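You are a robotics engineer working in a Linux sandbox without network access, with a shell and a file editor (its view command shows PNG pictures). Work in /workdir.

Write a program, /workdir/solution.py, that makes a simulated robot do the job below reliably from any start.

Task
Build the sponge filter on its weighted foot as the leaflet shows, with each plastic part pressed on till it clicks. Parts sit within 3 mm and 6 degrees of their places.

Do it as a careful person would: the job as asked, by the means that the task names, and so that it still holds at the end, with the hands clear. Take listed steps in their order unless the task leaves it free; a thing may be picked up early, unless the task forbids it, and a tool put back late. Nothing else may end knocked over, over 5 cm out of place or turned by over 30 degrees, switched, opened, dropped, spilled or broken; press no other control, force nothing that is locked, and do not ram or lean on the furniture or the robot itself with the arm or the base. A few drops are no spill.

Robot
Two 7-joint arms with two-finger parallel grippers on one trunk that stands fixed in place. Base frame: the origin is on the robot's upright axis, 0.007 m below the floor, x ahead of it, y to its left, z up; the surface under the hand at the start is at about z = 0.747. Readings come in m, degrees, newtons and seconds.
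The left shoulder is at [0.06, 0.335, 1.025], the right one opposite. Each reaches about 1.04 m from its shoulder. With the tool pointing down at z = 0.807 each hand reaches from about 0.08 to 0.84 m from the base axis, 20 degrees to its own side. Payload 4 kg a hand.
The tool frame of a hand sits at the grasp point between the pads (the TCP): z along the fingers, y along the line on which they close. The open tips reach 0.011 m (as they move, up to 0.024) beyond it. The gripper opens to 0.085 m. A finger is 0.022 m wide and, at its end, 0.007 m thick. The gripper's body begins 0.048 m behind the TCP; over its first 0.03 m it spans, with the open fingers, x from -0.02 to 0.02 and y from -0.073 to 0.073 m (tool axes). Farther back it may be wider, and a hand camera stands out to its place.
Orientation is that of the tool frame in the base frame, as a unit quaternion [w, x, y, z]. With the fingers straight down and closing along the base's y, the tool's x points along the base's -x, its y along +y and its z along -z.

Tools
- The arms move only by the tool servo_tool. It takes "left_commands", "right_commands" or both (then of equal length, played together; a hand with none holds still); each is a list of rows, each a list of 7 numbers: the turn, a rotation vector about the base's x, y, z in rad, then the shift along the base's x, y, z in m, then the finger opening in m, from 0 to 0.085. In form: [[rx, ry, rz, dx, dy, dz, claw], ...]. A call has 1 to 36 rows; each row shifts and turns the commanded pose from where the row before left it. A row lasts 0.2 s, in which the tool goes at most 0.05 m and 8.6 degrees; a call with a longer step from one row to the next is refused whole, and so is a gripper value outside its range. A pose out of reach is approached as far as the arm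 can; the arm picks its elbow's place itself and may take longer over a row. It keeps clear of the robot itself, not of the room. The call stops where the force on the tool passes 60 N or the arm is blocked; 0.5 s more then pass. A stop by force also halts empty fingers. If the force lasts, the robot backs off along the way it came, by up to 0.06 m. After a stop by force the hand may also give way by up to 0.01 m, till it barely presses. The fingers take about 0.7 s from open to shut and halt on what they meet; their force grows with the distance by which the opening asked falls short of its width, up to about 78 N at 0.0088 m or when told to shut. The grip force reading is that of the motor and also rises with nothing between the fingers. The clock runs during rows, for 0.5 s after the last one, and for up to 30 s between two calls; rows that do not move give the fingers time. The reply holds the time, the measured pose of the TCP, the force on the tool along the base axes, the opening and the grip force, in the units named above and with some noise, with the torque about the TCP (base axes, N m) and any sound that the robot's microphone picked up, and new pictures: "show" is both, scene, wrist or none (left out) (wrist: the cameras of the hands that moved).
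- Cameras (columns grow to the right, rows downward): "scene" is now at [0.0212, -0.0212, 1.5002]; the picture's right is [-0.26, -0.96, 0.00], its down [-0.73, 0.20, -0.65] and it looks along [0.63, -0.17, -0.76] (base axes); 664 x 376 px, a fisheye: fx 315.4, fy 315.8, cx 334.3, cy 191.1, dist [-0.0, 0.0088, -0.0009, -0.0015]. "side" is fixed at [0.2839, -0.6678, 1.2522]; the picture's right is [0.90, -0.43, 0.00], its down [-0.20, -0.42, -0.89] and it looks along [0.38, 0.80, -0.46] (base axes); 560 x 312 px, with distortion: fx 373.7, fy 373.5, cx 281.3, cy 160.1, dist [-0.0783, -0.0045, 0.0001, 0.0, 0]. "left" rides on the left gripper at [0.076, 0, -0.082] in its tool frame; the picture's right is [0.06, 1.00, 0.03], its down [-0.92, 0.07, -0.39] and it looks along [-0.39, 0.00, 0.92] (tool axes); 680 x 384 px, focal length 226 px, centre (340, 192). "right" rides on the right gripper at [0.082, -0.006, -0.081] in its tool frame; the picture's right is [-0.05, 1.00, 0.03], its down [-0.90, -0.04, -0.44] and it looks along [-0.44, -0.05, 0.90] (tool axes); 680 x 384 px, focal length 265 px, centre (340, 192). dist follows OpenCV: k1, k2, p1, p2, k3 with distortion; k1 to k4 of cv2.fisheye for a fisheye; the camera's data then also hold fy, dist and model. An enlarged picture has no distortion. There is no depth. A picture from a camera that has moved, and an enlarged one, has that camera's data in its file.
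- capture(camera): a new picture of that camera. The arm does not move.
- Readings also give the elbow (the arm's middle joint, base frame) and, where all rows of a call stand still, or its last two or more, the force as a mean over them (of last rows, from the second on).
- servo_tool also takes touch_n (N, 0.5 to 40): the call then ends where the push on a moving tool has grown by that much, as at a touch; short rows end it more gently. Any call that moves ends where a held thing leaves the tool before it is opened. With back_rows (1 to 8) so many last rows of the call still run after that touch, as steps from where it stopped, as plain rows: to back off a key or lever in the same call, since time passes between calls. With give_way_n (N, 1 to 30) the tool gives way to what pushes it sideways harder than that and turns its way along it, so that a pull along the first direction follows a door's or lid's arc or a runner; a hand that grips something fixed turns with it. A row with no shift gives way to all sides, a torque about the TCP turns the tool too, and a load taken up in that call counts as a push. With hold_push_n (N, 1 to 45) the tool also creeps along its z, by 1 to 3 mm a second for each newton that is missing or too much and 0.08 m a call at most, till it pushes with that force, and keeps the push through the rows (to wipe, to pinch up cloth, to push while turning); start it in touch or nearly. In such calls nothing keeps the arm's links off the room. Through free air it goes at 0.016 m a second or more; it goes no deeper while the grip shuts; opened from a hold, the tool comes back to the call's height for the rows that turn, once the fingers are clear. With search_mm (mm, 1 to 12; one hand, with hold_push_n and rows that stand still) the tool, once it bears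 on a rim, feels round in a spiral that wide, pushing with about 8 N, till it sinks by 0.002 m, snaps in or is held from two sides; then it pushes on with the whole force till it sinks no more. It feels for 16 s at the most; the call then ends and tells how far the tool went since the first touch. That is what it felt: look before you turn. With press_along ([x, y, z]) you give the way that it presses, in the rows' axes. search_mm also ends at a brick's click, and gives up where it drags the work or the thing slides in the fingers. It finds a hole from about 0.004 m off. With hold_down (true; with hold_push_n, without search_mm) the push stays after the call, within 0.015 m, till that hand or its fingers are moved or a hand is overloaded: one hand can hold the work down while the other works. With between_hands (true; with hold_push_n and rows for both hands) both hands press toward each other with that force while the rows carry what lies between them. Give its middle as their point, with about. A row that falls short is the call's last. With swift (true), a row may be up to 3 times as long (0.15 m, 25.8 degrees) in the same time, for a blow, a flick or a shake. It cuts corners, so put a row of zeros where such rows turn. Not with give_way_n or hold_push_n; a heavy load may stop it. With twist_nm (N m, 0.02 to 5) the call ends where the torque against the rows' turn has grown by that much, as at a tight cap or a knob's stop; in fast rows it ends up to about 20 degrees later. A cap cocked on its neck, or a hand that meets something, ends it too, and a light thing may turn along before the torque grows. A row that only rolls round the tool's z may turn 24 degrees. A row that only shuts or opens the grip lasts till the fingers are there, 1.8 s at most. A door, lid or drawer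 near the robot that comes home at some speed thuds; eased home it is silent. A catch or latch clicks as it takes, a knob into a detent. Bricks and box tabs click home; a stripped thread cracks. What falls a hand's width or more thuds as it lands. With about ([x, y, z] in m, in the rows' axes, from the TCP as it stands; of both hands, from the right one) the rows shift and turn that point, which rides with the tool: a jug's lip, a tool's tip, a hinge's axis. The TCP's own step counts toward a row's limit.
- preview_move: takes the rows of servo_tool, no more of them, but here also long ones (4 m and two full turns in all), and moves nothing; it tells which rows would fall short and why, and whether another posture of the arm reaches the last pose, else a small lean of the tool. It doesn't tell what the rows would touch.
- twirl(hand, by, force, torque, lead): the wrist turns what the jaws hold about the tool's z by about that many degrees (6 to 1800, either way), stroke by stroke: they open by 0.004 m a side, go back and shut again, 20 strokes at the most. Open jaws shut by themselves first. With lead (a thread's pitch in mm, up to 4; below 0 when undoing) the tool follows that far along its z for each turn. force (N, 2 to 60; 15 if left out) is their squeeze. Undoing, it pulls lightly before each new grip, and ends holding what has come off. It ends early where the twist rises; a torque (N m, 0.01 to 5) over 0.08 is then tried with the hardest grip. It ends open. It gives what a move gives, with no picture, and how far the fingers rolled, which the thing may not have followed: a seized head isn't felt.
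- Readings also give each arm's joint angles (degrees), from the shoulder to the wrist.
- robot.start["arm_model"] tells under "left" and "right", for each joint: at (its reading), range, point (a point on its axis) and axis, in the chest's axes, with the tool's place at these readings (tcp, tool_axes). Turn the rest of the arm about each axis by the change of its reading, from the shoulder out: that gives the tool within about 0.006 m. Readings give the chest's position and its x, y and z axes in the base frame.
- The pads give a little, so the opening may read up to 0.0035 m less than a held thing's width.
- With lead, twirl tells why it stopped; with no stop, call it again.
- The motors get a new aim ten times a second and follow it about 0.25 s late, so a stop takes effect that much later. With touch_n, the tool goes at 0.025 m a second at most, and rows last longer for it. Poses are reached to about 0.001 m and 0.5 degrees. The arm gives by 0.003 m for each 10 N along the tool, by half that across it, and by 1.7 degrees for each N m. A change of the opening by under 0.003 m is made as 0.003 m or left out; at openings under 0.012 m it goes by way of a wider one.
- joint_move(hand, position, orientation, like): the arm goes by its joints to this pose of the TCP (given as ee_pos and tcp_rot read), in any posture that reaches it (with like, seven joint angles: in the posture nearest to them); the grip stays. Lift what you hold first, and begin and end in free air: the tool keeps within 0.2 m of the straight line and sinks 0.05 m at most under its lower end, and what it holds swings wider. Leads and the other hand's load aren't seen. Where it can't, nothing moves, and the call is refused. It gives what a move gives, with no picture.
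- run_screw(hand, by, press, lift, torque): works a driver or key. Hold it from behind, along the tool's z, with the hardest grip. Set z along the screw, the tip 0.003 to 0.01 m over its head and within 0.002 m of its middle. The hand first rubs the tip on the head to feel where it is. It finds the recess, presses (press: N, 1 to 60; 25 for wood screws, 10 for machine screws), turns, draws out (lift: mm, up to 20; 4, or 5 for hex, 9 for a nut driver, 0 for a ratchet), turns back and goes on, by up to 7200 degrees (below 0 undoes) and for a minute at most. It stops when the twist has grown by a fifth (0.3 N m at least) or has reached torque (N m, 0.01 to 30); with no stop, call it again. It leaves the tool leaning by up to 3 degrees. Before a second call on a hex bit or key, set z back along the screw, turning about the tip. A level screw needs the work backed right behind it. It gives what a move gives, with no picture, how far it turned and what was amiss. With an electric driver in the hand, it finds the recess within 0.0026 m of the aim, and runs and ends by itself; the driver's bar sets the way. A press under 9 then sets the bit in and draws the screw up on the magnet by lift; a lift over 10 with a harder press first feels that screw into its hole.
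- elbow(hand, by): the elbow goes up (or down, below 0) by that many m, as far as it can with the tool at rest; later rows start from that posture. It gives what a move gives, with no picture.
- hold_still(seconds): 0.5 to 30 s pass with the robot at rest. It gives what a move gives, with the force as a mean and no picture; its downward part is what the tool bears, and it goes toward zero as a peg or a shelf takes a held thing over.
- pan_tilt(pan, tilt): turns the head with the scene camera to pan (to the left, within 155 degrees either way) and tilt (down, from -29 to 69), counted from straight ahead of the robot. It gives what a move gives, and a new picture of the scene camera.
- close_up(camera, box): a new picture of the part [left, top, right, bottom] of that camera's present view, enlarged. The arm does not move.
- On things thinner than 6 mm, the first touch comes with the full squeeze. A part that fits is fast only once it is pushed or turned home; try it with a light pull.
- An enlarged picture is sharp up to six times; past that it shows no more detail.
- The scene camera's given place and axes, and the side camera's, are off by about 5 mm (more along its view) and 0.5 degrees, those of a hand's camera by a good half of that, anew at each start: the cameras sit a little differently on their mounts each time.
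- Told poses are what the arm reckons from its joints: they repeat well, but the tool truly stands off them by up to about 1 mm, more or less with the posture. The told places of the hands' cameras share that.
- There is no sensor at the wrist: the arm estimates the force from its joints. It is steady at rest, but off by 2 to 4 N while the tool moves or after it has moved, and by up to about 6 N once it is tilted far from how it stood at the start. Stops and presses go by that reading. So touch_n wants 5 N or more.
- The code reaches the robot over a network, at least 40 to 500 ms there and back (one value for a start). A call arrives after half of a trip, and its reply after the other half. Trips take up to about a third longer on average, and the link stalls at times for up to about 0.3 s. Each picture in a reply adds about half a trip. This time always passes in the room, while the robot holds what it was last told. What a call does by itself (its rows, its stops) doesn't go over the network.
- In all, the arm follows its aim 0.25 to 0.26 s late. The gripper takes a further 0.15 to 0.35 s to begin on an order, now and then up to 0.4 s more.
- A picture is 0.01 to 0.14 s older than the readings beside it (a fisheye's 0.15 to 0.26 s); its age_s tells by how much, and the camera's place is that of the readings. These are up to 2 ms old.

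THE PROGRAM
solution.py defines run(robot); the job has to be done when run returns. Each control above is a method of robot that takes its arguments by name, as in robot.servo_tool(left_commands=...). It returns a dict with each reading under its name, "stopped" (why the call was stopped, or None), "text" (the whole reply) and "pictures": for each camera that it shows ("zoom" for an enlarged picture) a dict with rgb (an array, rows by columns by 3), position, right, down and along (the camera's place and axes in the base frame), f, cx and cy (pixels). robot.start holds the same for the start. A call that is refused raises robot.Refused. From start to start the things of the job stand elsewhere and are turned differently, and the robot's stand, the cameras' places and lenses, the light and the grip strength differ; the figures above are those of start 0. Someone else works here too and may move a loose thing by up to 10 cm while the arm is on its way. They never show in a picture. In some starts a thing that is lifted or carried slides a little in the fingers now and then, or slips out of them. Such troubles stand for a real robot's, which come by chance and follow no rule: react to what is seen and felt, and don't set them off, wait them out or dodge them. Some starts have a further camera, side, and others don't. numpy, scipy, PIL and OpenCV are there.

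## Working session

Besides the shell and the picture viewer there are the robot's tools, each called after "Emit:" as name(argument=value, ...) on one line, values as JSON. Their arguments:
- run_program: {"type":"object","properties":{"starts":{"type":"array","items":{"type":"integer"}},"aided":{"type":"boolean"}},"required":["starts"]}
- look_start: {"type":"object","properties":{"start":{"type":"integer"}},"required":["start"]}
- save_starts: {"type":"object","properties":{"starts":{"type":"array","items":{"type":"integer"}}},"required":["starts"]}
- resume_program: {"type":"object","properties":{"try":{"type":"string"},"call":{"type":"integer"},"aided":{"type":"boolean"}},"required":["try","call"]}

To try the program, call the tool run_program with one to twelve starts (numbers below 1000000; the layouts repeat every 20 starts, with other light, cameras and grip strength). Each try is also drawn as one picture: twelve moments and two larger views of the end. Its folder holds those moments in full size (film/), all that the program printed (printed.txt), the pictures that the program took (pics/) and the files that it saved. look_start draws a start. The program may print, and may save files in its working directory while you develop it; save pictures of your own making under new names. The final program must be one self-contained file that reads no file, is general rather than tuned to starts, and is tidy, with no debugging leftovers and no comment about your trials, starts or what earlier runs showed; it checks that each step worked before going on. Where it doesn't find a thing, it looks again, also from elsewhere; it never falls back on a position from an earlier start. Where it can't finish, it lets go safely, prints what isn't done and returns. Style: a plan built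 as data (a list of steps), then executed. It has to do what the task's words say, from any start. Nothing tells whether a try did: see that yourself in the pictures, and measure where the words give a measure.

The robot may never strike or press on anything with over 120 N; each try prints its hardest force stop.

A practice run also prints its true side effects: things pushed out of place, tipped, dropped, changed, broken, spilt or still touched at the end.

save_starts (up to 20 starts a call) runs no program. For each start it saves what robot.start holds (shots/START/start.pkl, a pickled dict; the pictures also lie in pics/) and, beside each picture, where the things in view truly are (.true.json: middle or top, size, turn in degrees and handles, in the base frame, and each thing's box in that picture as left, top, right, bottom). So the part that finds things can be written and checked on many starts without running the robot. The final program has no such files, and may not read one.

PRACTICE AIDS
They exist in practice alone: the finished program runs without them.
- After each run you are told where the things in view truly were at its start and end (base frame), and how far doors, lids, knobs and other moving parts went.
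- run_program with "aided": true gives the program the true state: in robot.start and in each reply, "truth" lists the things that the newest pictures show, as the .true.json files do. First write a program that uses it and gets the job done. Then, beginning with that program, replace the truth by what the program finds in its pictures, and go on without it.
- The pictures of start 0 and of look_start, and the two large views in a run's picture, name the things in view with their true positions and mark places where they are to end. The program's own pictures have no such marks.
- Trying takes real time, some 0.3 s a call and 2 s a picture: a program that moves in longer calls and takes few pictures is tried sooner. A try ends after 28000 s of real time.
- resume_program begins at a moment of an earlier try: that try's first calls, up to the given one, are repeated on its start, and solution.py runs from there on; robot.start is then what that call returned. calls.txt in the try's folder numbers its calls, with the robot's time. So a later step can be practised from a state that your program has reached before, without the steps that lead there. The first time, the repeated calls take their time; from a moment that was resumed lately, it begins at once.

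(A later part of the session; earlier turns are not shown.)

```bash
cd /workdir && cat dev/src/90_building.py dev/debug.py
```

```text
# ---------------------------------------------------------------- building

ATTEMPTS = 5
HOVER = 4 * MM
ENTRY = 5 * MM
HOME_WITHIN = 1.8 * MM
GENTLE_FORCE, CLICK_FORCE = 10, 50


class Builder:
    def __init__(self, robot):
        self.link, self.scene = Link(robot), Scene()
        self.hands = left, right = [Hand(self.link, self.scene, side) for side in ("left", "right")]
        left.other, right.other = right, left
        self.surveyor = Surveyor(self.link, self.scene, self.hands)

    def persist(self, action):
        """Do the action; after a setback, free the hands and try it anew."""
        for attempts_left in reversed(range(ATTEMPTS)):
            try:
                return action()
            except Setback as setback:
                print(f"Setback: {setback}.")
                self.free_hands()
                if not attempts_left:
                    raise

    def free_hands(self):
        for hand in self.hands:
            with suppress(Setback):
                if hand.load:
                    hand.glide(hand.raised(hand.pose))
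                    self.set_down(hand, hand.load.source)
            with suppress(Setback):
                if hand.load:
                    hand.feel_down_to(hand.pose.shifted((self.scene.level - hand.pose.p[2]) * Z))
                    self.let_go(hand)
                hand.glide(hand.raised(hand.pose))

    def withdraw(self):
        for hand in self.hands * 2:
            with suppress(Setback):
                hand.park()

    def perform(self, step):
        """Put the step's part on, and see and hear that it is home."""
        clicks, offered = self.link.clicks, False

        def look():
            watcher = max(self.hands, key=lambda hand: hand.opening)
            self.surveyor.watch(watcher, step.mouth)
            return self.surveyor.inspect(step, watcher)

        def attempt():
            nonlocal offered
            pose = look() if offered else None
            if pose is None:
                offered = False
                grasp = self.fetch(step)
                offered = True
                self.mount(step, grasp)
                pose = self.surveyor.inspect(step, grasp.hand.other)
            for pushes_left in reversed(range(3)):
                if pose is None:
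                    raise Setback(f"the {step.part.name} is not on the filter")
                if pose.p[2] < step.seat + HOME_WITHIN and (self.link.clicks > clicks or not step.clicks):
                    return self.scene.add(step, pose)
                if pushes_left:
                    self.push(step, pose)
                    pose = look()
            raise Setback(f"the {step.part.name} does not go home")

        self.persist(attempt)

    # from the table into the hand

    def fetch(self, step):
        """Take the part in a grasp with which it can be put on. Where there is none, first move it to a free spot."""
        scene, part = self.scene, step.part
        for _ in range(3):
            self.surveyor.locate(part)
            seats = [scene.foot @ Pose(turn(Z, yaw), step.seat * Z) for yaw in range(0, 360, 10)]
            grasp = plan_grasp(scene, self.hands, part, MOUNTING_SLANTS, lambda pose: seats, step.mouth - step.seat + 0.03)
            if grasp:
                self.pick(grasp)
                return grasp
            self.move_aside(part)
        raise Setback(f"there is no way to take the {part.name}")

    def move_aside(self, part):
        """Set the part down on a free spot; or, if it can't be taken, a part that is in its way."""
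        scene = self.scene
        spots = scene.free_spots()
        for mover in (part, *scene.neighbours(part, 0.06)):
            def goals_from(pose):
                tilt = angle_between(Z, pose.z)
                rests = [rest[0] for rest in mover.rests] + [180] * mover.reversible
                R = pose.tilted_to(min(rests, key=lambda rest: abs(rest - tilt)))
                return [mover.shape.centred(turn(Z, yaw) @ R, spot + (mover.shape.rest_height(R) + 1.5 * MM) * Z)
                        for spot in spots for yaw in range(0, 360, 30)]

            if mover in scene.measured and (grasp := plan_grasp(scene, self.hands, mover, ANY_SLANTS, goals_from, 0.06)):
                self.pick(grasp)
                return self.set_down(grasp.hand, grasp.goal @ grasp.hold)
        raise Setback(f"there is no room to take the {part.name}")

    def pick(self, grasp):
        hand, part, tool = grasp.hand, grasp.part, grasp.pose @ grasp.hold
        hand.other.park()
        hand.grip(grasp.opening)
        rise = hand.raised(tool).p - tool.p
        hand.travel(tool.shifted(rise))
        pose = self.surveyor.look_again(hand, part, grasp.pose)
        hand.glide((pose @ grasp.hold).shifted(rise))
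        if not hand.feel_down_to(pose @ grasp.hold):
            raise Setback(f"something is in the way to the {part.name}")
        pose = self.surveyor.look_again(hand, part, pose)
        if not hand.is_at(pose @ grasp.hold, 6 * MM):
            raise Setback(f"the {part.name} is not between the fingers")
        hand.glide(Pose(hand.pose.R, pose @ grasp.hold.p))
        hand.grip(grasp.width - part.squeeze)
        hand.load = Load(part, grasp.hold.inverse, grasp.width, grasp.opening, hand.pose)
        self.scene.forget(part)
        hand.glide(hand.raised(hand.pose))
        hand.check_load()

    def set_down(self, hand, tool):
        hand.travel(hand.raised(tool))
        hand.feel_down_to(tool)
        self.scene.measured[hand.load.part] = hand.pose @ hand.load.pose
        self.let_go(hand)

    def let_go(self, hand):
        """Open the fingers and draw them back from the part, then up."""
        opening, hand.load = hand.load.opening, None
        hand.grip(opening)
        hand.glide(hand.pose.shifted(0.005 * Z - 0.045 * hand.pose.z))
        hand.glide(hand.raised(hand.pose))

    # from the hand onto the filter

    def mount(self, step, grasp):
        hand, scene = grasp.hand, self.scene
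        for attempts_left in reversed(range(3)):
            try:
                self.enter(step, hand, grasp.goal.R)
                break
            except Setback:
                if not (hand.load and attempts_left):
                    raise
                hand.glide(hand.raised(hand.pose))
        end = (hand.pose @ hand.load.pose).p
        depth = end[2] - scene.foot.p[2] - step.seat
        if step.clicks:
            hand.press(end, depth + 3 * MM, CLICK_FORCE, clench=True)
        else:
            hand.press(end, depth - 0.5 * MM, GENTLE_FORCE)
        scene.measured[step.part] = hand.pose @ hand.load.pose
        self.let_go(hand)

    def enter(self, step, hand, R):
        """Bring the part, turned by R, over the filter under the eyes of both hands, and start it on."""
        scene = self.scene

        def over():
            return Pose(R, scene.foot.p + (step.mouth + HOVER) * Z) @ hand.load.pose.inverse

        way = [over().shifted(height * Z) @ hand.points() for height in (step.seat - step.mouth, 0, 0.05)]
        self.surveyor.watch(hand.other, step.mouth, heading_of(forward_of(over())), way)
        hand.travel(hand.raised(over()))
        self.surveyor.measure_load(hand)
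        home = over().shifted((step.seat - step.mouth) * Z)
        if scene.relief().clearance(hand.shape.skin @ home.R.T, home.p, 2)[0] < 0 or hand.arm.strain(home) == np.inf:
            raise Setback(f"the {step.part.name} has slid too far in the fingers")
        hand.glide(over().shifted(5 * MM * Z))
        for _ in range(4):
            hand.glide(over())
            self.surveyor.measure_load(hand)
            if hand.is_at(over(), 1.2 * MM):
                break
        else:
            raise Setback(f"the {step.part.name} does not come in line with the filter")
        hand.glide(over())
        clicks = self.link.clicks
        sunk = hand.press((hand.pose @ hand.load.pose).p, HOVER + ENTRY, GENTLE_FORCE)
        if sunk < HOVER + ENTRY / 2 and self.link.clicks == clicks:
            raise Setback(f"the {step.part.name} catches on the rim")

    def push(self, step, pose):
        """Push a part that stands proud down from above: a ring with a finger on each side of the core."""
        scene, ring_like = self.scene, step.part in RINGS
        scene.measured[step.part] = scene.foot @ pose
        top, relief = scene.foot @ pose @ (step.part.shape.height * Z), scene.relief()
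        gap, slant, inset = (32, 60, 0) if ring_like else (0, 90, 0.015)
        contact = np.array([-0.011, 0, finger_reach(gap * MM) - inset])
        stations = []
        for hand, heading in itertools.product(self.hands, range(-90, 91, 10)):
            R = pointing(heading, slant)
            tool = Pose(R, top + HOVER * Z - R @ contact)
            if relief.clearance(gripper(gap)[1].skin @ R.T, tool.p, 8)[0] > 0.01:
                stations.append((hand.arm.strain(tool, tool.shifted(0.04 * Z)), hand, tool))
        strain, hand, tool = min(stations, key=first, default=(np.inf, None, None))
        if strain == np.inf:
            raise Setback(f"there is no way to push the {step.part.name}")
        hand.other.park()
        hand.grip(gap * MM)
        hand.travel(hand.raised(tool))
        self.surveyor.confirm_filter(hand)
        hand.feel_down_to(tool)
        hand.press(top, HOVER + pose.p[2] - step.seat + 5 * MM, CLICK_FORCE if step.clicks else GENTLE_FORCE)
        hand.glide(hand.raised(hand.pose))


def run(robot):
    builder, to_do = Builder(robot), build_plan(RINGS)
    try:
        to_do = build_plan(builder.persist(builder.surveyor.begin))
        while to_do:
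            builder.perform(to_do[0])
            print(f"The {to_do.pop(0).part.name} is home.")
        print("The sponge filter is built.")
    except Setback as setback:
        print(f"Stopped, as {setback}. Not put on: {', '.join(step.part.name for step in to_do)}.")
    builder.withdraw()


# ================================================================ DEBUG (dev builds only)
import pickle, time, traceback
np.set_printoptions(precision=1, suppress=True, linewidth=200)
_LOG = open("log.txt", "w"); _S = dict(n=0, T={}, t=0, link=None, depth=0)
_NAMES = {"weighted foot": "weighted filter foot"}
def log(*a): print("%6.1f" % _S["t"], *a, file=_LOG, flush=True)
def _draw(P, items, tag):
    im = (255 * np.clip(P.image * 150 / 255, 0, 1) ** .7).astype("uint8")[..., ::-1].copy()
    for s, pose in items:
        _, px, _ = P.outline(s, pose, 7 / P.scale(pose @ s.middle))
        for u in px: cv2.circle(im, tuple(np.round(u * 16).astype(int)), 12, (255, 0, 255), -1, cv2.LINE_AA, 4)
    return im
def _save(Ps, items, tag, extra=None):
    _S["n"] += 1; name = "d%03d_%s" % (_S["n"], tag.replace(" ", "_"))
    ims = [_draw(P, items, tag) for P in Ps]
    cv2.imwrite(name + ".jpg", np.hstack(ims))
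    return name
def _raw(P): return dict(image=np.float16(P.image), camera=(P.camera.R, P.camera.p), f=P.f, centre=P.centre, doubt=P.doubt)
def _err(thing, pose):
    t = _S["T"].get(_NAMES.get(thing.name, thing.name))
    if thing in BOARDS and "tube board" in _S["T"]: t = min((v for k, v in _S["T"].items() if k.endswith("board")), key=lambda v: np.linalg.norm(v["centre"] - pose.p))
    return "" if t is None else "err%s tilt %.1f/%d" % ((pose @ thing.shape.middle - t["centre"]) / MM, angle_between(Z, pose.z), t["tilt"])
def _rel(thing):
    T = _S["T"]; t = T.get(thing.name); f = T.get("weighted filter foot")
    return "" if not (t and f) else "TRUE%s %d foot%s %d" % ((np.array(t["centre"]) - f["centre"]) / MM + Z * (14 - t["size"][2] * 500), t["tilt"], f["centre"], f["tilt"])
def _wrap(owner, name, after=None, before=None):
    f = owner[name] if isinstance(owner, dict) else getattr(owner, name)
    def g(*a, **k):
        if before: before(*a, **k)
        t = time.process_time(); r = f(*a, **k); _S["dt"] = time.process_time() - t
        if after:
            try: after(r, *a, **k)
            except Exception: log("DEBUGERR", traceback.format_exc())
        return r
    if isinstance(owner, dict): owner[name] = g
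    else: setattr(owner, name, g)
def _call(r, s, name, **k):
    _S["t"] = r.get("time", _S["t"]) or _S["t"]
    for t in r.get("truth") or []: _S["T"][t["name"]] = t
    if r.get("stopped") or r.get("heard"): log("   !", name, str(r.get("stopped"))[:60], "heard", r.get("heard"))
    if name == "joint_move":
        d = np.abs(np.array(r[k["hand"] + "_joint angles"]) - k["like"]).max()
        log("   jm", k["hand"], np.round(k["position"] * 1000), np.round(k["like"]), "OFF %d" % d if d > 8 else "")
    if name == "servo_tool" and _S.get("press"):
        h, p0 = _S["press"]; w = p0.way_to(h.pose)
        log("   pr", w[3:] / MM, np.degrees(w[:3]), h.reading("contact_force"), h.reading("finger_gap"), h.reading("gripper_force"))
_wrap(Link, "call", _call)
_init = Setback.__init__
def _sb(s, *a):
    _init(s, *a); log("SETBACK", *a); _S["sb"] = _S.get("sb", 0) + 1 + 3 * ("to be found" in a[0])
    if _S["sb"] > _LIMIT: raise RuntimeError("too many setbacks")
_LIMIT = 6
Setback.__init__ = _sb
def _bf(r, thing, *a, **k): _S["merit"] = r[0]; _S["pose"] = r[1]
_wrap(globals(), "best_fit", _bf)
def _mp(r, thing, sighting, pictures, level):
    n = _save(pictures, [(thing.shape, _S["pose"])], "meas " + thing.name) if r is None or pictures[0].f > 300 or thing in BOARDS else ""
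    log(" measured", thing.name, "%.2f" % _S["merit"], "NONE" if r is None else _err(thing, r), "%.1fs" % _S["dt"], n[:4])
_wrap(globals(), "measured_pose", _mp)
_wrap(globals(), "find_pegs", lambda r, *a: log(" pegs", len(r)))
def _ti(r, s, table):
    n = _save([table.chart], [(t.shape, v[0].pose) for t, v in r.items() if v] + s.screens(), "map")
    log(" map", " ".join("%s:%s" % (t.name.split()[-1][:4], "/".join("%.2f" % x.score for x in v[:2])) for t, v in r.items()).replace("0.", "."), "%.1fs" % _S["dt"], n[:4])
_wrap(Scene, "take_in", _ti)
_wrap(Scene, "follow_filter", lambda r, s, P: log(" follow", r, s.foot.p / MM, "%.1fs" % _S["dt"], "" if r else _save([P], [(s.filter_shape(), s.foot)], "follow")))
_wrap(Hand, "calibrate", lambda r, s: log(" calib", s.side, s.camera_error.p / MM, np.degrees(rotation_vector(s.camera_error.R))))
def _state(scene):
    P = lambda p: p and (p.R, p.p); key = lambda t: (*PARTS, *BOARDS).index(t)
    return dict(level=scene.level, bare=scene.bare, clutter=np.float32(scene.clutter), foot=P(scene.foot), leaflet=P(scene.leaflet), built={key(t): P(p) for t, p in scene.built.items()},
                measured={key(t): P(p) for t, p in scene.measured.items()}, sighted={key(t): P(v[0].pose) for t, v in scene.sighted.items() if v}, pegs=[P(p) for v in scene.pegs.values() for p in v])
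def _pg(g, scene, hands, part, *a):
    _S["n"] += 1; pickle.dump((_state(scene), PARTS.index(part)), open("d%03d_scene.pkl" % _S["n"], "wb"))
    if g is None: return log(" GRASP none", part.name, "%.1fs" % _S["dt"], _S["n"])
    t, u = g.pose @ g.hold, g.goal @ g.hold
    log(" GRASP", part.name, g.hand.side, "cost %.1f" % g.cost, "w %.0f/%.0f" % (g.width / MM, g.opening / MM), "in tool", g.hold.inverse.p / MM, "pick tilt %.0f roll %.0f place tilt %.0f hd %.0f" % (angle_between(t.z, -Z), 90 - angle_between(t.y, Z), angle_between(u.z, -Z), heading_of(forward_of(u))), "%.1fs" % _S["dt"], _S["n"])
_wrap(globals(), "plan_grasp", _pg)
def _keep(r, *a, **k): _S["last"] = r
_wrap(View, "close_up", _keep)
_la = Surveyor.look_again
def _look(s, hand, part, pose):
    try: return _la(s, hand, part, pose)
    finally: log(" again %.2f" % _S["merit"], (_S["pose"] @ part.shape.middle - pose @ part.shape.middle) / MM, _err(part, _S["pose"]), _save([_S["last"]], [(part.shape, _S["pose"])], "again")[:4])
Surveyor.look_again = _look
def _rf(r, *a, **k): _S["fits"] = r
_wrap(globals(), "refine", _rf)
def _paf(r, s, part, pictures, guesses, *a, **k):
    sc = s.scene; pose = r or _S["pose"]; w = guesses[0].way_to(pose)
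    n = _save([P.behind((sc.filter_shape(), sc.foot), (part.shape, pose)) for P in pictures], [(part.shape, pose), (sc.socket.shape, sc.foot @ sc.built[sc.socket])], "at " + part.name)
    log(" held" if "axes" in k else " INSPECT", "NONE" if r is None else "", "%.2f" % _S["merit"], "sup", np.round([f.support * 100 for f in _S["fits"]]), "d", w[3:] / MM, np.degrees(w[:3]), "rel", (pose @ part.shape.middle - part.shape.middle - sc.foot.p) / MM, _rel(part), n[:4])
_wrap(Surveyor, "part_at_filter", _paf)
def _p0(s, *a, **k): _S["press"] = (s, s.pose)
def _p1(r, s, point, depth, force, **k): _S["press"] = None; log(" pressed %.1f of %.1f" % (r / MM, depth / MM))
_wrap(Hand, "press", _p1, _p0)
_wrap(Builder, "perform", None, lambda s, step: log("=====", step.part.name))
_wrap(Builder, "push", None, lambda s, step, pose: log(" PUSH", step.part.name))
_run = run
def run(robot):
    t = time.time()
    try: _run(robot)
    except Exception: log("CRASH", traceback.format_exc()); print("CRASH")
    log("END real %.0f cpu %.0f" % (time.time() - t, time.process_time()))
```

```bash
cd /workdir && cat dev/src/20_vision.py dev/src/50_scene.py
```

```text
# ---------------------------------------------------------------- pictures and model fitting

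EDGE_CONTRAST = 0.035


@dataclass
class Picture:
    """A picture in which the table is about (1, 1, 1).

    Screens are (shape, pose) of what may be in the way; doubt is how far off the camera's place may be.
    """

    image: np.ndarray
    camera: Pose
    f: float
    centre: np.ndarray
    screens: tuple = ()
    doubt: float = 0.01 * MM
    fisheye: list = None

    @property
    def size(self):
        return np.array(self.image.shape[1::-1])

    def behind(self, *screens):
        return replace(self, screens=(*self.screens, *screens))

    def shifted(self, by):
        """The picture as if the camera, and all that is in its way, stood elsewhere."""
        return replace(self, camera=self.camera.shifted(by), screens=[(shape, pose.shifted(by)) for shape, pose in self.screens])

    def project(self, points):
        q = (points - self.camera.p) @ self.camera.R
        flat = q[..., :2] / np.maximum(q[..., 2:], 0.005)
        if self.fisheye is not None:
            angle = np.arctan(np.linalg.norm(flat, axis=-1, keepdims=True))
            flat = unit(flat) * angle * np.polyval([*self.fisheye[::-1], 1], angle ** 2)
        return self.f * flat + self.centre

    def ray(self, pixels):
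        q = (np.asarray(pixels) - self.centre) / self.f
        return q @ self.camera.R[:, :2].T + self.camera.z

    def on_level(self, pixels, z):
        ray = self.ray(pixels)
        return self.camera.p + ray * (z - self.camera.p[2]) / ray[..., 2:]

    def scale(self, point):
        """Pixels to a metre at this point."""
        return self.f / ((point - self.camera.p) @ self.camera.z)

    def firmness(self, point):
        """The inverse covariance of the camera's place, which is least sure along the view of this point."""
        ray = unit(point - self.camera.p)
        return (np.eye(3) - 0.9 * np.outer(ray, ray)) / self.doubt ** 2

    def shows(self, points):
        pixels = self.project(points)
        seen = ((pixels > 3) & (pixels < self.size - 4)).all(1)
        for shape, pose in self.screens:
            seen &= ~shape.hides(pose, self.camera.p, points)
        return seen

    def sample(self, pixels):
        u, v = np.atleast_2d(*np.moveaxis(pixels.astype(np.float32), -1, 0))
        colours = cv2.remap(self.image, u, v, cv2.INTER_LINEAR, borderMode=cv2.BORDER_REPLICATE)
        return colours.reshape(pixels.shape[:-1] + self.image.shape[2:])

    def window(self, point, half, pixel):
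        """The square of this half width round a point, resampled to this pixel size (both in m)."""
        shrink = pixel * self.scale(point)
        count = int(2 * half / pixel) | 1
        corner = self.project(point) - shrink * (count // 2)
        image = cv2.GaussianBlur(self.image, (0, 0), 0.4 * shrink) if shrink > 1.3 else self.image
        image = cv2.warpAffine(image, np.c_[shrink * np.eye(2), corner], (count, count),
                               flags=cv2.INTER_LINEAR | cv2.WARP_INVERSE_MAP, borderMode=cv2.BORDER_REPLICATE)
        return replace(self, image=image, f=self.f / shrink, centre=(self.centre - corner) / shrink)

    def silhouette(self, shape, pose):
        mask = np.zeros(self.image.shape[:2], np.uint8)
        for hull in shape.hulls:
            pixels = np.round(np.clip(self.project(pose @ hull), -2e4, 2e4) * 16).astype(np.int32)
            cv2.fillConvexPoly(mask, cv2.convexHull(pixels), 1, shift=4)
        return mask

    def outline(self, shape, pose, step):
        """The points of the shape's visible edges, their pixels and the edges' normals in the picture."""
        points, tangents = shape.edges(pose, self.camera.p, step)
        seen = self.shows(points)
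        points, tangents = points[seen], tangents[seen]
        pixels = self.project(points)
        along = unit(self.project(points + 0.1 * MM * tangents) - pixels)
        return points, pixels, np.c_[-along[:, 1], along[:, 0]]

    def surface(self, shape, pose):
        """Pixels spread over what can be seen of the shape."""
        points = pose @ thinned(shape.skin, 701)
        return self.project(points[self.behind((shape, pose)).shows(points)])

    def nearest_edges(self, pixels, normals, span):
        """For each pixel, the offset along its normal to the likeliest edge within the span, and how sure that is."""
        offsets = np.arange(-np.ceil(span) - 2, np.ceil(span) + 2.1, 0.5)
        line = pixels[:, None] + offsets[:, None] * normals[:, None]
        along = np.c_[normals[:, 1], -normals[:, 0]][:, None]
        colours = np.mean([self.sample(line + k * along) for k in (-2, -1, 0, 1, 2)], 0)
        slope = np.linalg.norm(colours[:, 3:] - colours[:, :-3], axis=2)
        contrast = (slope / (np.linalg.norm(colours[:, 3:] + colours[:, :-3], axis=2) / 2 + 0.3))[:, 1:-1]
        before, here, after = slope[:, :-2], slope[:, 1:-1], slope[:, 2:]
        place = (offsets[1:-4] + 0.75) + 0.25 * (after - before) / np.maximum(2 * here - before - after, 1e-6)
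        sure = contrast ** 2 / (contrast ** 2 + EDGE_CONTRAST ** 2) * (here >= before) * (here > after)
        place = np.where(sure > 0, place, 0)
        best = np.arange(len(pixels)), (sure * contrast ** 0.3 * np.exp(-(place / span) ** 2)).argmax(1)
        return place[best], sure[best]


@dataclass
class Fit:
    """A shape at a pose that may be off by shift (m) along and by swing (degrees) about these axes.

    Once it is refined, support is the share of its edges that the pictures show.
    """

    shape: Shape
    pose: Pose
    shift: object = 0.02
    swing: object = 30
    axes: np.ndarray = field(default_factory=lambda: np.eye(3))
    support: float = 0.0

    @property
    def middle(self):
        return self.pose @ self.shape.middle

    @property
    def firmness(self):
        frame = np.kron(np.eye(2), self.axes)
        return frame / np.r_[np.radians(self.swing) * np.ones(3), self.shift * np.ones(3)] ** 2 @ frame.T


def refine(guesses, pictures, span=2 * MM):
    """Fit the guesses to the edges in the pictures, which may each slide by about their doubt."""
    fits = [replace(guess) for guess in guesses]
    prior = block_diag(*(fit.firmness for fit in fits), *(picture.firmness(fits[0].middle) for picture in pictures))
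    state = np.zeros(len(prior))
    for share in (1, 1, 0.7, 0.5, 0.35, 0.25, 0, 0, 0):
        normal, right = prior.copy(), -prior @ state
        for i, fit in enumerate(fits):
            met = [[0.0] * 3]
            for k, picture in enumerate(pictures):
                columns = np.r_[6 * i + np.arange(6), 6 * len(fits) + 3 * k + np.arange(3)]
                slide = state[columns[6:]]
                others = [(other.shape, other.pose.shifted(slide)) for other in fits if other is not fit]
                scale = picture.scale(fit.middle)
                points, pixels, normals = picture.behind(*others).outline(fit.shape, fit.pose.shifted(slide), 5 / scale)
                if len(points) < 8:
                    continue
                reach = max(share * span * scale, 2.5)
                offsets, sure = picture.nearest_edges(pixels, normals, reach)
                lean = ((pixels - picture.centre) * normals).sum(1) / picture.f
                pull = (np.c_[normals, -lean] @ picture.camera.R.T) * picture.scale(points)[:, None]
                rows = np.c_[np.cross(points - fit.middle, pull), pull, pull]
                weights = sure / (1 + (2.5 * offsets / reach) ** 2) ** 2 / reach ** 2
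                normal[np.ix_(columns, columns)] += rows.T @ (rows * weights[:, None])
                right[columns] += rows.T @ (offsets * weights)
                met.append(sure * np.exp(-(offsets / max(1.2, 0.25 * MM * scale)) ** 2))
            fit.support = np.concatenate(met).mean()
        change = np.linalg.solve(normal, right)
        state += change
        for fit, (swing, shift) in zip(fits, change[:6 * len(fits)].reshape(-1, 2, 3)):
            fit.pose = fit.pose.turned(cv2.Rodrigues(swing)[0], fit.middle).shifted(shift)
    return fits


def blurred(image, sigma):
    return cv2.GaussianBlur(np.float32(image), (0, 0), sigma)


def grown(mask, pixels):
    return cv2.dilate(mask, cv2.getStructuringElement(cv2.MORPH_ELLIPSE, (2 * pixels + 1,) * 2))


def depth_in(mask):
    """How far each pixel lies inside the mask."""
    return cv2.distanceTransform(np.uint8(mask), cv2.DIST_L2, 5)


def edge_maps(image):
    """For each of eight directions of the normal, how much each pixel looks like such an edge."""
    image = blurred(image, 0.6)
    gx, gy = cv2.Sobel(image, -1, 1, 0, scale=1 / 8), cv2.Sobel(image, -1, 0, 1, scale=1 / 8)
    xx, xy, yy = (gx * gx).sum(2), (gx * gy).sum(2), (gy * gy).sum(2)
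    power = xx + yy + 1e-9
    sure = power / (power + (EDGE_CONTRAST * (np.linalg.norm(image, axis=2) + 0.3)) ** 2)
    angles = np.arange(8) * np.pi / 8
    return [blurred(sure * ((c * c * xx + 2 * c * s * xy + s * s * yy) / power) ** 4, 0.7)
            for c, s in zip(np.cos(angles), np.sin(angles))]


class Matcher:
    """Scores a shape in one picture for small offsets of its middle, by edges and by colour."""

    def __init__(self, shape, picture, middle, offsets, colour, pixel):
        self.shape, self.whole, self.middle, self.colour, self.pixel = shape, picture, middle, colour, pixel
        shifts = (picture.project(middle + offsets) - picture.project(middle)) / (pixel * picture.scale(middle))
        shifts = shifts.clip(-70, 70)
        self.slack = int(np.abs(shifts).max()) + 1
        self.shifts = tuple(np.round(shifts).astype(int).T[::-1] + self.slack)
        stretch = np.linalg.norm(picture.ray(picture.project(middle)))
        self.view = picture.window(middle, 1.3 * stretch * shape.reach + (self.slack + 7) * pixel, pixel)
        maps = edge_maps(self.view.image) + ([np.float32(colour(self.view.image))] if colour else [])
        self.maps = np.lib.stride_tricks.sliding_window_view(np.array(maps), (2 * self.slack + 1,) * 2, (1, 2))

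    def mean(self, channels, pixels):
        u, v = np.clip(np.round(pixels).astype(int) - self.slack, 0, self.maps.shape[1] - 1).T
        return self.maps[channels, v, u].sum(0) / (len(pixels) + 3)

    def colour_in(self, mask):
        pixels = thinned(np.argwhere(mask)[:, ::-1], 97)
        points = self.view.camera.p + self.view.ray(pixels) * self.view.f / self.view.scale(self.middle)
        return self.mean(8, pixels[self.whole.shows(points)])

    def scores(self, R):
        pose = self.shape.centred(R, self.middle)
        points, _, normals = self.whole.outline(self.shape, pose, 2.5 * self.pixel)
        channels = np.round(np.arctan2(normals[:, 1], normals[:, 0]) * 8 / np.pi).astype(int) % 8
        score = self.mean(channels, self.view.project(points))
        if self.colour:
            mask = self.view.silhouette(self.shape, pose)
            score = score + 0.6 * (self.colour_in(mask) - self.colour_in(grown(mask, 4) - grown(mask, 1)))
        return grown(score, round(self.whole.doubt / self.pixel))[self.shifts]


def search(shape, pictures, middle, turns, offsets, colour=None, pixel=None):
    """Try the shape in each of the turns with its middle at each of the offsets: (score, pose), the best first."""
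    matchers = [Matcher(shape, picture, middle, offsets, colour, pixel or shape.reach / 28) for picture in pictures]
    hits = []
    for R in turns:
        scores = np.mean([matcher.scores(R) for matcher in matchers], 0)
        hits.append((scores.max(), shape.centred(R, middle + offsets[scores == scores.max()].mean(0))))
    return sorted(hits, key=first, reverse=True)


def offsets_within(extents, step):
    return grid(*(spaced(-extent, extent, step) for extent in extents))


def tones(image):
    """Lightness, redness and blueness of each pixel, as logarithms; all three are 0 for the table."""
    r, g, b = np.moveaxis(np.log((image + 0.05) / 1.05), -1, 0)
    return np.stack([(r + g + b) / 3, r - g, b - g], -1)


def colour_within(lightness, redness, blueness):
    """A function that tells, from 0 to 1, how well pixels keep within these ranges of tones."""
    low, high = np.float32([lightness, redness, blueness]).T

    def likeness(image):
        seen = tones(image)
        beyond = np.maximum(low - seen, seen - high).clip(0) / np.float32([0.2, 0.06, 0.06])
        return np.exp(-(beyond ** 2).sum(-1))

    return likeness


def commonest_colour(colours):
    """The colour round which most of these colours lie."""
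    spread = tones(colours / np.median(colours)) / (0.25, 0.05, 0.05)
    near = np.linalg.norm(thinned(spread, 150)[:, None] - spread, axis=2) < 1.5
    return np.median(colours[near[near.sum(1).argmax()]], 0) + 1e-3
# ---------------------------------------------------------------- what is known of the table

ROUGH_TABLE_HEIGHT = 0.74


class Setback(Exception):
    """Something did not go as meant, and has to be taken up anew from what is seen."""


class Relief:
    """The heights of what stands on the table, on a grid of 1 mm. Rough points are given a wide berth."""

    CORNER, ROWS, COLUMNS = np.array([0.2, -1.0, 0]), 1000, 2000

    def __init__(self, level, exact, rough):
        berth = cv2.dilate(self.layer(level, rough + 6 * MM * Z), np.ones((21, 21), np.uint8))
        heights = np.maximum(self.layer(level, exact), berth)
        self.widened = cache(lambda margin: grown(heights, margin) if margin < 10 else
                             cv2.dilate(heights, np.ones((2 * margin + 1,) * 2, np.uint8)))

    def cells(self, points):
        return np.int32(np.round(points[:, :2] / MM) @ (self.COLUMNS, 1))

    def layer(self, level, points):
        heights = np.full(self.ROWS * self.COLUMNS, level, np.float32)
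        np.maximum.at(heights, self.cells(points - self.CORNER).clip(0, len(heights) - 1), np.float32(points[:, 2]))
        return heights.reshape(self.ROWS, self.COLUMNS)

    def clearance(self, points, places, margin):
        """For the points moved to each of the places, their least height over all within the margin (mm) of them."""
        places = np.atleast_2d(places)
        under = self.widened(margin).take(self.cells(places - self.CORNER)[:, None] + self.cells(points), mode="clip")
        return (np.float32(points[:, 2]) - under).min(1) + places[:, 2]


class Scene:
    """Built are the parts of the filter so far, with their poses on the foot; the socket is the last that clicked."""

    def __init__(self):
        self.level = ROUGH_TABLE_HEIGHT
        self.bare = grid(spaced(0.4, 0.8, 0.02), spaced(-0.4, 0.4, 0.02), [self.level])
        self.clutter = np.empty((0, 3))
        self.foot = self.leaflet = None
        self.built, self.socket = {FOOT: Pose()}, FOOT
        self.sighted, self.measured, self.pegs = {}, {}, {}

    @property
    def top(self):
        return self.foot @ self.built[self.socket] @ (self.socket.shape.height * Z)

    def filter_shape(self, without=None):
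        pieces = [(part.shape, pose) for part, pose in self.built.items() if part is not without]
        return Shape(*(piece for shape, pose in pieces for piece in shape.pieces_at(pose)))

    def screens(self):
        return [(shape, pose) for shape, pose in ((self.filter_shape(), self.foot), (LEAFLET, self.leaflet)) if pose]

    def relief(self, without=None):
        exact = [(thing.shape, pose) for thing, pose in self.measured.items() if thing is not without]
        exact += [(PEGS, pose) for poses in self.pegs.values() for pose in poses] + [(self.filter_shape(), self.foot)]
        rough = [(thing.shape, seen[0].pose) for thing, seen in self.sighted.items()
                 if seen and thing is not without and thing not in self.measured] + [(LEAFLET, self.leaflet)]
        exact, rough = ([pose @ shape.skin for shape, pose in things if pose] for things in (exact, rough))
        return Relief(self.level, np.vstack([np.empty((0, 3)), *exact]), np.vstack([self.clutter, *rough]))

    def take_in(self, table):
        """Note anew from a map of the table where all loose things seem to be. Gives their sightings."""
        self.sighted, self.measured, self.pegs = {}, {}, {}
        for screen in self.screens():
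            table.cover(*screen)
        for thing in (*PARTS, *BOARDS):
            if not (self.foot and thing in self.built):
                self.sighted[thing] = table.sightings(thing)
                for sighting in self.sighted[thing][:1]:
                    table.claim(thing, sighting.pose)
        for thing, sightings in self.sighted.items():
            for sighting in sightings[:1]:
                table.cover(thing.shape, sighting.pose)
        self.bare, self.clutter = table.bare_points(), table.clutter()
        return self.sighted

    def measure(self, thing, pictures):
        """Find a sighted thing's pose in pictures from two places. Tells whether they show it."""
        pose = measured_pose(thing, self.sighted[thing][0], pictures, self.level)
        if pose is None:
            return False
        lowest = (pose @ thing.shape.corners)[:, 2].min()
        gap = min(lowest - self.level, lowest - self.level - BOARD_HEIGHT, key=abs)
        self.measured[thing] = pose.shifted(-gap * Z) if self.foot and gap < 3 * MM else pose
        if thing in BOARDS:
            self.pegs[thing] = find_pegs(pose, pictures)
        else:
            self.clutter = self.clutter[np.linalg.norm(level_part(self.clutter - pose.p), axis=1) > 0.07]
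        return True

    def neighbours(self, thing, within):
        """The sighted things that come within this distance of the thing, the nearest first."""
        middle = self.sighted[thing][0].pose @ thing.shape.middle
        gaps = {other: np.linalg.norm(level_part(seen[0].pose @ other.shape.skin - middle), axis=1).min() - thing.shape.radius
                for other, seen in self.sighted.items() if seen and other is not thing}
        return sorted((other for other in gaps if gaps[other] < within), key=gaps.get)

    def free_spots(self):
        """A bare spot with room round it in easy reach of each hand."""
        spots = self.bare[self.relief().clearance(np.zeros((1, 3)), self.bare, 60) > -MM]
        return [min(spots, key=lambda spot: np.hypot(spot[0] - 0.52, spot[1] - y)) for y in (-0.1, 0.1) if len(spots)]

    def forget(self, thing):
        self.sighted.pop(thing, None)
        self.measured.pop(thing, None)

    def add(self, step, pose):
        """Note that the step's part, seen at this pose on the foot, is home."""
        self.forget(step.part)
        self.built[step.part] = Pose(pose.tilted_to(0), step.seat * Z + (0 if step.clicks else level_part(pose.p)))
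        if step.clicks:
            self.socket = step.part

    def follow_filter(self, picture):
        """Find the filter again, in case it has been moved. Tells whether the picture shows it."""
        shape, hits = self.filter_shape(), []
        for reach in (0, 0.12):
            for offset in offsets_within((reach, reach, 0), 0.04):
                middle = self.foot @ shape.middle + offset
                if picture.shows(middle[None])[0]:
                    hits += search(shape, [picture], middle, [self.foot.R], offsets_within((0.022, 0.022, 0), MM),
                                   pixel=1.5 * MM)
            fits = [refine([Fit(shape, pose, **ON_THE_LEVEL)], [picture], 3 * MM)[0] for pose in best_poses(hits, 3)]
            best = max(fits, key=attrgetter("support"), default=None)
            if best and best.support > SURE:
                if np.linalg.norm(best.pose.p - self.foot.p) > 6 * MM:
                    self.foot = Pose(self.foot.R, best.pose.p)
                return True
        return False
```

```bash
cd /workdir && cat dev/src/70_grasping.py dev/src/80_surveying.py
```

```text
# ---------------------------------------------------------------- choosing a grasp

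MOUNTING_SLANTS = 30, 45, 55, 65, 75, 83, 90, 100
ANY_SLANTS = range(-180, 180, 15)
GRIP_DEPTHS = 2, 3, 4, 5, 6, 7, 8, 10, 12, 15, 18
WORKING_HEADING = 50


@dataclass
class Grasp:
    """The hand takes the part from its pose to its goal; hold is the tool's pose in the part's frame."""

    cost: float
    hand: Hand
    part: Thing
    pose: Pose
    hold: Pose
    width: float
    opening: float
    goal: Pose


def holds(pinch, slants):
    """Turns of the tool in the part's frame, each with places for the TCP and how poorly the pads bear there."""
    heights, depths = grid(np.arange(pinch.low - 4, pinch.high + 7, 2.0), GRIP_DEPTHS).T[..., None]
    along = np.linspace(pinch.low, pinch.high, 60) - heights
    for slant in slants:
        inward = depths + along * np.cos(np.radians(slant))
        bearing = (abs(along * np.sin(np.radians(slant))) < 10.5) & (inward > 1.5) & (inward < 36)
        length, depth = bearing.mean(1) * (pinch.high - pinch.low), (inward * bearing).sum(1) / bearing.sum(1).clip(1)
        costs = 8 * (1 - length / 18).clip(0) ** 2 + 10 * (1 - depth / 12).clip(0) ** 2
        for azimuth in pinch.azimuths:
            R = pinch.frame.R @ pointing(azimuth, slant)
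            places = pinch.frame @ (heights * MM * Z) + (depths * MM - finger_reach(pinch.width * MM)) * R[:, 2]
            yield R, places[length > 4], costs[length > 4]


def crowding(relief, rest_of_relief, width, opening, R, places):
    """How cramped a hand, turned by R, is at each place as it closes from the opening to the width (both in mm).

    The rest of the relief is what is left of it without the part. Where the hand would touch, the cost is infinite.
    """
    fingers, body, closed = (shape.skin @ R.T for shape in (*gripper(opening)[:2], gripper(width)[0]))
    costs = np.full(len(places), np.inf)
    tight = relief.clearance(fingers, places, 2)
    free = tight > 0.7 * MM
    if free.any():
        easy, bulk = relief.clearance(fingers, places[free], 5), relief.clearance(body, places[free], 8)
        closing = rest_of_relief.clearance(closed, places[free], 2)
        costs[free] = np.where((bulk > 3 * MM) & (closing > 0.4 * MM), 2 * (easy < 0) + (1 - bulk / 0.02).clip(0)
                               + (1 - np.minimum(tight[free], closing) / (3 * MM)).clip(0), np.inf)
    return costs


def alike_poses(part, pose):
    """The poses in which the part looks the same; a round part is spun so that its -x is its upper side."""
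    poses = [pose, pose @ part.end_for_end] if part.reversible else [pose]
    if not part.round:
        return poses
    return [Pose(turn(Z, heading_of(pose.z)) @ turn(Y, angle_between(Z, pose.z)), pose.p) for pose in poses]


def forward_of(tool):
    """The level direction in which a hand with its camera on top faces."""
    return unit(level_part(tool.x + tool.z))


def plan_grasp(scene, hands, part, slants, goals_from, rise):
    """The best grasp that takes the part from where it is to one of its goals, entered from this far above; or None."""
    relief, rest_of_relief = scene.relief(), scene.relief(without=part)
    picks = []
    for hand, pose, pinch in itertools.product(hands, alike_poses(part, scene.measured[part]), part.pinches):
        for R, places, costs in holds(pinch, slants):
            tool = pose @ Pose(R, places.mean(0))
            if tool.z[2] > -0.15 or abs(tool.y[2]) > 0.55:
                continue
            strain = 0.5 * hand.arm.strain(tool, tool.shifted(0.07 * Z)) + 15 * tool.y[2] ** 2
            for spare, extra in ((14, 0), (8, 1)) if strain < np.inf else ():
                gaps = round(pinch.width), round(pinch.width) + spare
                total = costs + strain + extra + crowding(relief, rest_of_relief, *gaps, tool.R, pose @ places)
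                if total.min() < np.inf:
                    picks.append((total.min(), hand, pose, pinch, gaps, R, places[total < np.inf], total[total < np.inf]))
    grasps = []
    for least, hand, pose, pinch, gaps, R, places, costs in sorted(picks, key=first):
        if any(grasp.cost < least + 0.5 for grasp in grasps):
            break
        for goal in goals_from(pose):
            tool = goal @ Pose(R, places.mean(0))
            aside = heading_of(forward_of(tool)) + hand.outward * WORKING_HEADING
            if abs(aside) < 100 and abs(tool.y[2]) < 0.55:
                strain = 0.5 * hand.arm.strain(tool, tool.shifted(rise * Z)) + (aside / 30) ** 2 + 2 * tool.z[2] ** 2
                if strain < np.inf:
                    total = costs + strain + crowding(rest_of_relief, rest_of_relief, *gaps, tool.R, goal @ places)
                    grasps.append(Grasp(total.min(), hand, part, pose, Pose(R, places[total.argmin()]),
                                        pinch.width * MM, gaps[1] * MM, goal))
    return min((grasp for grasp in grasps if grasp.cost < np.inf), key=attrgetter("cost"), default=None)
# ---------------------------------------------------------------- looking round

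HEAD_TILT = 47
HEAD_TILES = (0.17, 0.65), (-0.25, 0.21), (-0.72, -0.21)


def shift_in(picture, shape, pose, slack, colour=None):
    """By how much, across the line of sight, the picture shows the shape off this pose."""
    middle, pixel = pose @ shape.middle, max(shape.reach / 90, 0.4 * MM)
    ray = unit(middle - picture.camera.p)
    aside = unit(np.cross(ray, picture.camera.y))
    offsets = offsets_within((slack, slack), pixel) @ [aside, np.cross(ray, aside)]
    return search(shape, [replace(picture, doubt=0)], middle, [pose.R], offsets, colour, pixel)[0][1].p - pose.p


class Surveyor:
    """Keeps the scene up to date with the cameras of the head and of the hands."""

    def __init__(self, link, scene, hands):
        self.link, self.scene, self.hands = link, scene, hands
        self.head_correction = Pose()

    def begin(self):
        """Find the leaflet, the foot and the table's height. Tells the order of the rings."""
        scene = self.scene
        if not scene.foot:
            for hand in self.hands:
                hand.calibrate()
            self.link.call("pan_tilt", pan=0, tilt=HEAD_TILT)
            self.locate_leaflet()
            sighting = self.locate(FOOT)
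            scene.foot = Pose(p=scene.measured[FOOT].p)
            scene.level = scene.foot.p[2]
            scene.forget(FOOT)
            if sighting.eye[0] < WORK_AREA[0][0]:
                seen = sighting.middle_when(FOOT, scene.foot.R, scene.level)
                self.head_correction = Pose(p=scene.foot @ FOOT.shape.middle - seen)
        picture = self.locate_leaflet()
        return read_ring_order(picture, scene.leaflet)

    def head_view(self):
        screens = tuple((hand.shape, hand.pose) for hand in self.hands)
        return View(self.link, "scene", self.head_correction, self.scene.bare, screens=screens, doubt=0.7 * MM)

    def clear_head_view(self):
        for hand in self.hands:
            hand.park()
        return self.head_view()

    def views_ahead(self):
        yield self.clear_head_view()
        for hand in self.hands:
            hand.travel(Pose(pointing(-15 * hand.outward, 80), (0.6, 0.25 * hand.outward, 1.0)))
            yield hand.view(MM)

    def locate_leaflet(self):
        """Find the leaflet and give a close-up of it."""
        scene = self.scene
        places = grid(spaced(0.6, 1.05, 0.008), spaced(-0.45, 0.45, 0.008), [scene.level])
        for view in self.views_ahead():
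            pose = find_leaflet(view.close_up(grid((0.7, 1.1), (-0.55, 0.55), (scene.level, scene.level + 0.2))), places)
            if pose:
                picture = view.around(pose @ LEAFLET.middle, 0.28)
                scene.leaflet = fitted_leaflet(picture, pose)
                return picture
        raise Setback("the leaflet is not to be seen")

    def overviews(self, wanted):
        """Sightings of the wanted thing: from the head, which notes all else too, then from one place after another."""
        scene, view = self.scene, self.clear_head_view()
        table = TableMap([view.close_up(grid((0.4, 0.7, 1.0), tile, [scene.level])) for tile in HEAD_TILES], scene.level)
        if scene.foot:
            scene.follow_filter(table.chart)
        yield scene.take_in(table)[wanted]
        for point in grid((0.6, 0.8, 0.45), (-0.2, 0.2, 0, -0.45, 0.45), [scene.level]):
            hand = self.hand_for(point)
            with suppress(Setback):
                hand.look_at(point, heading_of(point - hand.arm.shoulder), 60, distance=0.32)
                table = TableMap([hand.view(MM).whole.behind(*scene.screens())], scene.level)
                yield table.sightings(wanted)[:1]

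    def hand_for(self, point):
        return min(self.hands, key=lambda hand: np.linalg.norm(point - hand.arm.shoulder))

    def locate(self, thing):
        """Find the thing, and measure it and what stands near it. Gives the sighting that led to it."""
        scene, tried = self.scene, []
        for sightings in self.overviews(thing):
            for sighting in sightings[:3]:
                if sighting.score > 0.35 and sum(np.linalg.norm(sighting.pose.p - place) < 0.03 for place in tried) < 2:
                    tried.append(sighting.pose.p)
                    if self.measure(thing, sighting):
                        for other in scene.neighbours(thing, 0.06):
                            if other not in scene.measured and scene.foot:
                                self.measure(other, scene.sighted[other][0])
                        return sighting
        raise Setback(f"the {thing.name} is not to be found")

    def measure(self, thing, sighting):
        """Look at a sighted thing from two sides. Tells whether it is there."""
        scene, point = self.scene, sighting.pose @ thing.shape.middle
        scene.sighted[thing] = [sighting]
        hand, wholes, close_ups = self.hand_for(point), [], []
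        try:
            for swing in (35, -35):
                hand.look_at(point, heading_of(point - hand.arm.shoulder) + swing * hand.outward, 55,
                             unlike=wholes[0].camera.p if wholes else None)
                view = hand.view(1.5 * MM)
                wholes.append(view.whole.behind(*scene.screens()))
                close_ups.append(view.around(point, thing.shape.reach + 0.025).behind(*scene.screens()))
        except Setback:
            return False
        if not scene.measure(thing, close_ups):
            return False
        for other in scene.neighbours(thing, 0.12) if scene.foot else ():
            middle = scene.sighted[other][0].pose @ other.shape.middle
            if other not in scene.measured and all(angle_between(middle - p.camera.p, p.camera.z) < 50 for p in wholes):
                scene.measure(other, wholes)
        return True

    def look_again(self, hand, part, pose):
        """The pose of a part that the hand is about to take, as its camera now sees it."""
        picture = hand.view(0.7 * MM).around(pose @ part.shape.middle, part.shape.reach + 0.012)
        picture = picture.behind(*self.scene.screens())
        guesses = pose, pose.shifted(shift_in(picture, part.shape, pose, 8 * MM, part.colour))
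        sure, pose = best_fit(part, guesses, [picture], shift=3 * MM, swing=1)
        if sure < 0.3:
            raise Setback(f"the {part.name} is no longer where it was")
        return pose

    def watch(self, hand, height, across=None, keep_off=()):
        """Bring a free hand to see the filter at this height, if need be from across that heading."""
        scene = self.scene
        heading = -hand.outward * WORKING_HEADING if across is None else across - hand.outward * 115
        for _ in range(2):
            hand.look_at(scene.foot.p + height * Z, heading, 25, distance=0.24, keep_off=keep_off)
            with suppress(Setback):
                return self.confirm_filter(hand)
        raise Setback("the filter is not to be seen")

    def confirm_filter(self, hand):
        before = self.scene.foot.p
        if not self.scene.follow_filter(hand.view(MM).whole) or np.linalg.norm(self.scene.foot.p - before) > 0.012:
            raise Setback("the filter is not where it was")

    def pictures_of_filter(self, watcher, points, *screens):
        """Close-ups of these points from the watching hand and from the head, brought to agree with the filter's place."""
        scene, shape = self.scene, self.scene.filter_shape()
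        shape.middle, shape.reach = scene.foot.inverse @ scene.top, 0.045
        points = np.vstack([points, scene.top + grid((-0.03, 0.03), (-0.03, 0.03), (-0.035, 0))])
        pictures = [view.close_up(points) for view in (watcher.view(0.7 * MM), self.head_view())]
        shifts = [shift_in(picture.behind(*screens), shape, scene.foot, 0.01) for picture in pictures]
        return [replace(picture, camera=picture.camera.shifted(-shift)) for picture, shift in zip(pictures, shifts)]

    def part_at_filter(self, part, pictures, guesses, **doubts):
        """The pose of a part near one of the guesses, fitted together with the filter's top; None if it isn't there."""
        scene, socket = self.scene, self.scene.socket
        in_view = [picture.behind(*scene.screens()) for picture in pictures]
        sure, pose = best_fit(part, guesses, in_view, **doubts)
        if sure < 0.3 or colour_share(part, pose, in_view) < 0.25:
            return None
        rest = [(scene.filter_shape(without=socket), scene.foot)] if socket is not FOOT else []
        top, fit = refine([Fit(socket.shape, scene.foot @ scene.built[socket], 0.1 * MM, np.array([0.3, 0.3, 5])),
                           Fit(part.shape, pose, **doubts)], [picture.behind(*rest) for picture in pictures], 1.2 * MM)
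        if top.support < 0.25:
            raise Setback("the top of the filter is not to be seen")
        return fit.pose.shifted(scene.top - top.pose @ (socket.shape.height * Z))

    def measure_load(self, hand):
        """See how the part sits in the fingers, in such a way that its place against the filter comes out true."""
        scene, part, tool = self.scene, hand.load.part, hand.pose
        shape, held = part.shape, tool @ hand.load.pose
        middle = held @ shape.middle
        points = middle + 1.4 * (held @ shape.corners - middle)
        own, others = hand.view(2 * MM).close_up(points), self.pictures_of_filter(hand.other, points, (shape, held))
        in_view = [picture.behind(*scene.screens()) for picture in (own, *others)]
        turns = [turn(tool.y, angle) @ held.R for angle in spaced(-30, 30, np.degrees(1.2 * MM / shape.reach))]
        offsets = offsets_within((0.012, 0.004, 0.012), 0.6 * MM) @ tool.R.T
        hits = [hit for drop in (0, 0.018) for hit in search(shape, in_view, middle - drop * Z, turns, offsets, part.colour, 0.6 * MM)]
        guesses = best_poses(hits, 3)
        own = replace(own.shifted(-shift_in(own, shape, guesses[0], 3 * MM, part.colour)), doubt=MM)
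        pose = self.part_at_filter(part, [own, *others], guesses, shift=5 * MM, swing=np.array([0.5, 10, 0.5]), axes=tool.R)
        if pose is None:
            hand.check_load()
            raise Setback(f"the {part.name} sits badly in the fingers")
        hand.load.pose = tool.inverse @ pose

    def inspect(self, step, watcher):
        """The pose of the step's part on the foot; None if it isn't on the filter."""
        scene, part, shape = self.scene, step.part, step.part.shape
        self.confirm_filter(watcher)
        span = np.vstack([circle(shape.radius + 0.005, z, 8) for z in (step.seat - 0.01, step.mouth + shape.height)])
        pictures = self.pictures_of_filter(watcher, scene.foot @ span)
        in_view = [picture.behind(*scene.screens()) for picture in pictures]
        offsets = offsets_within((0.003, 0.003, 0.007), 0.5 * MM)
        hits = [search(shape, in_view, scene.foot @ shape.middle + height * Z, part.turns(*UPRIGHT), offsets, part.colour, 0.6 * MM)[0]
                for height in spaced(step.seat, step.mouth, 0.012)]
        pose = self.part_at_filter(part, pictures, best_poses(hits, 3), swing=10)
        return pose and scene.foot.inverse @ pose
```

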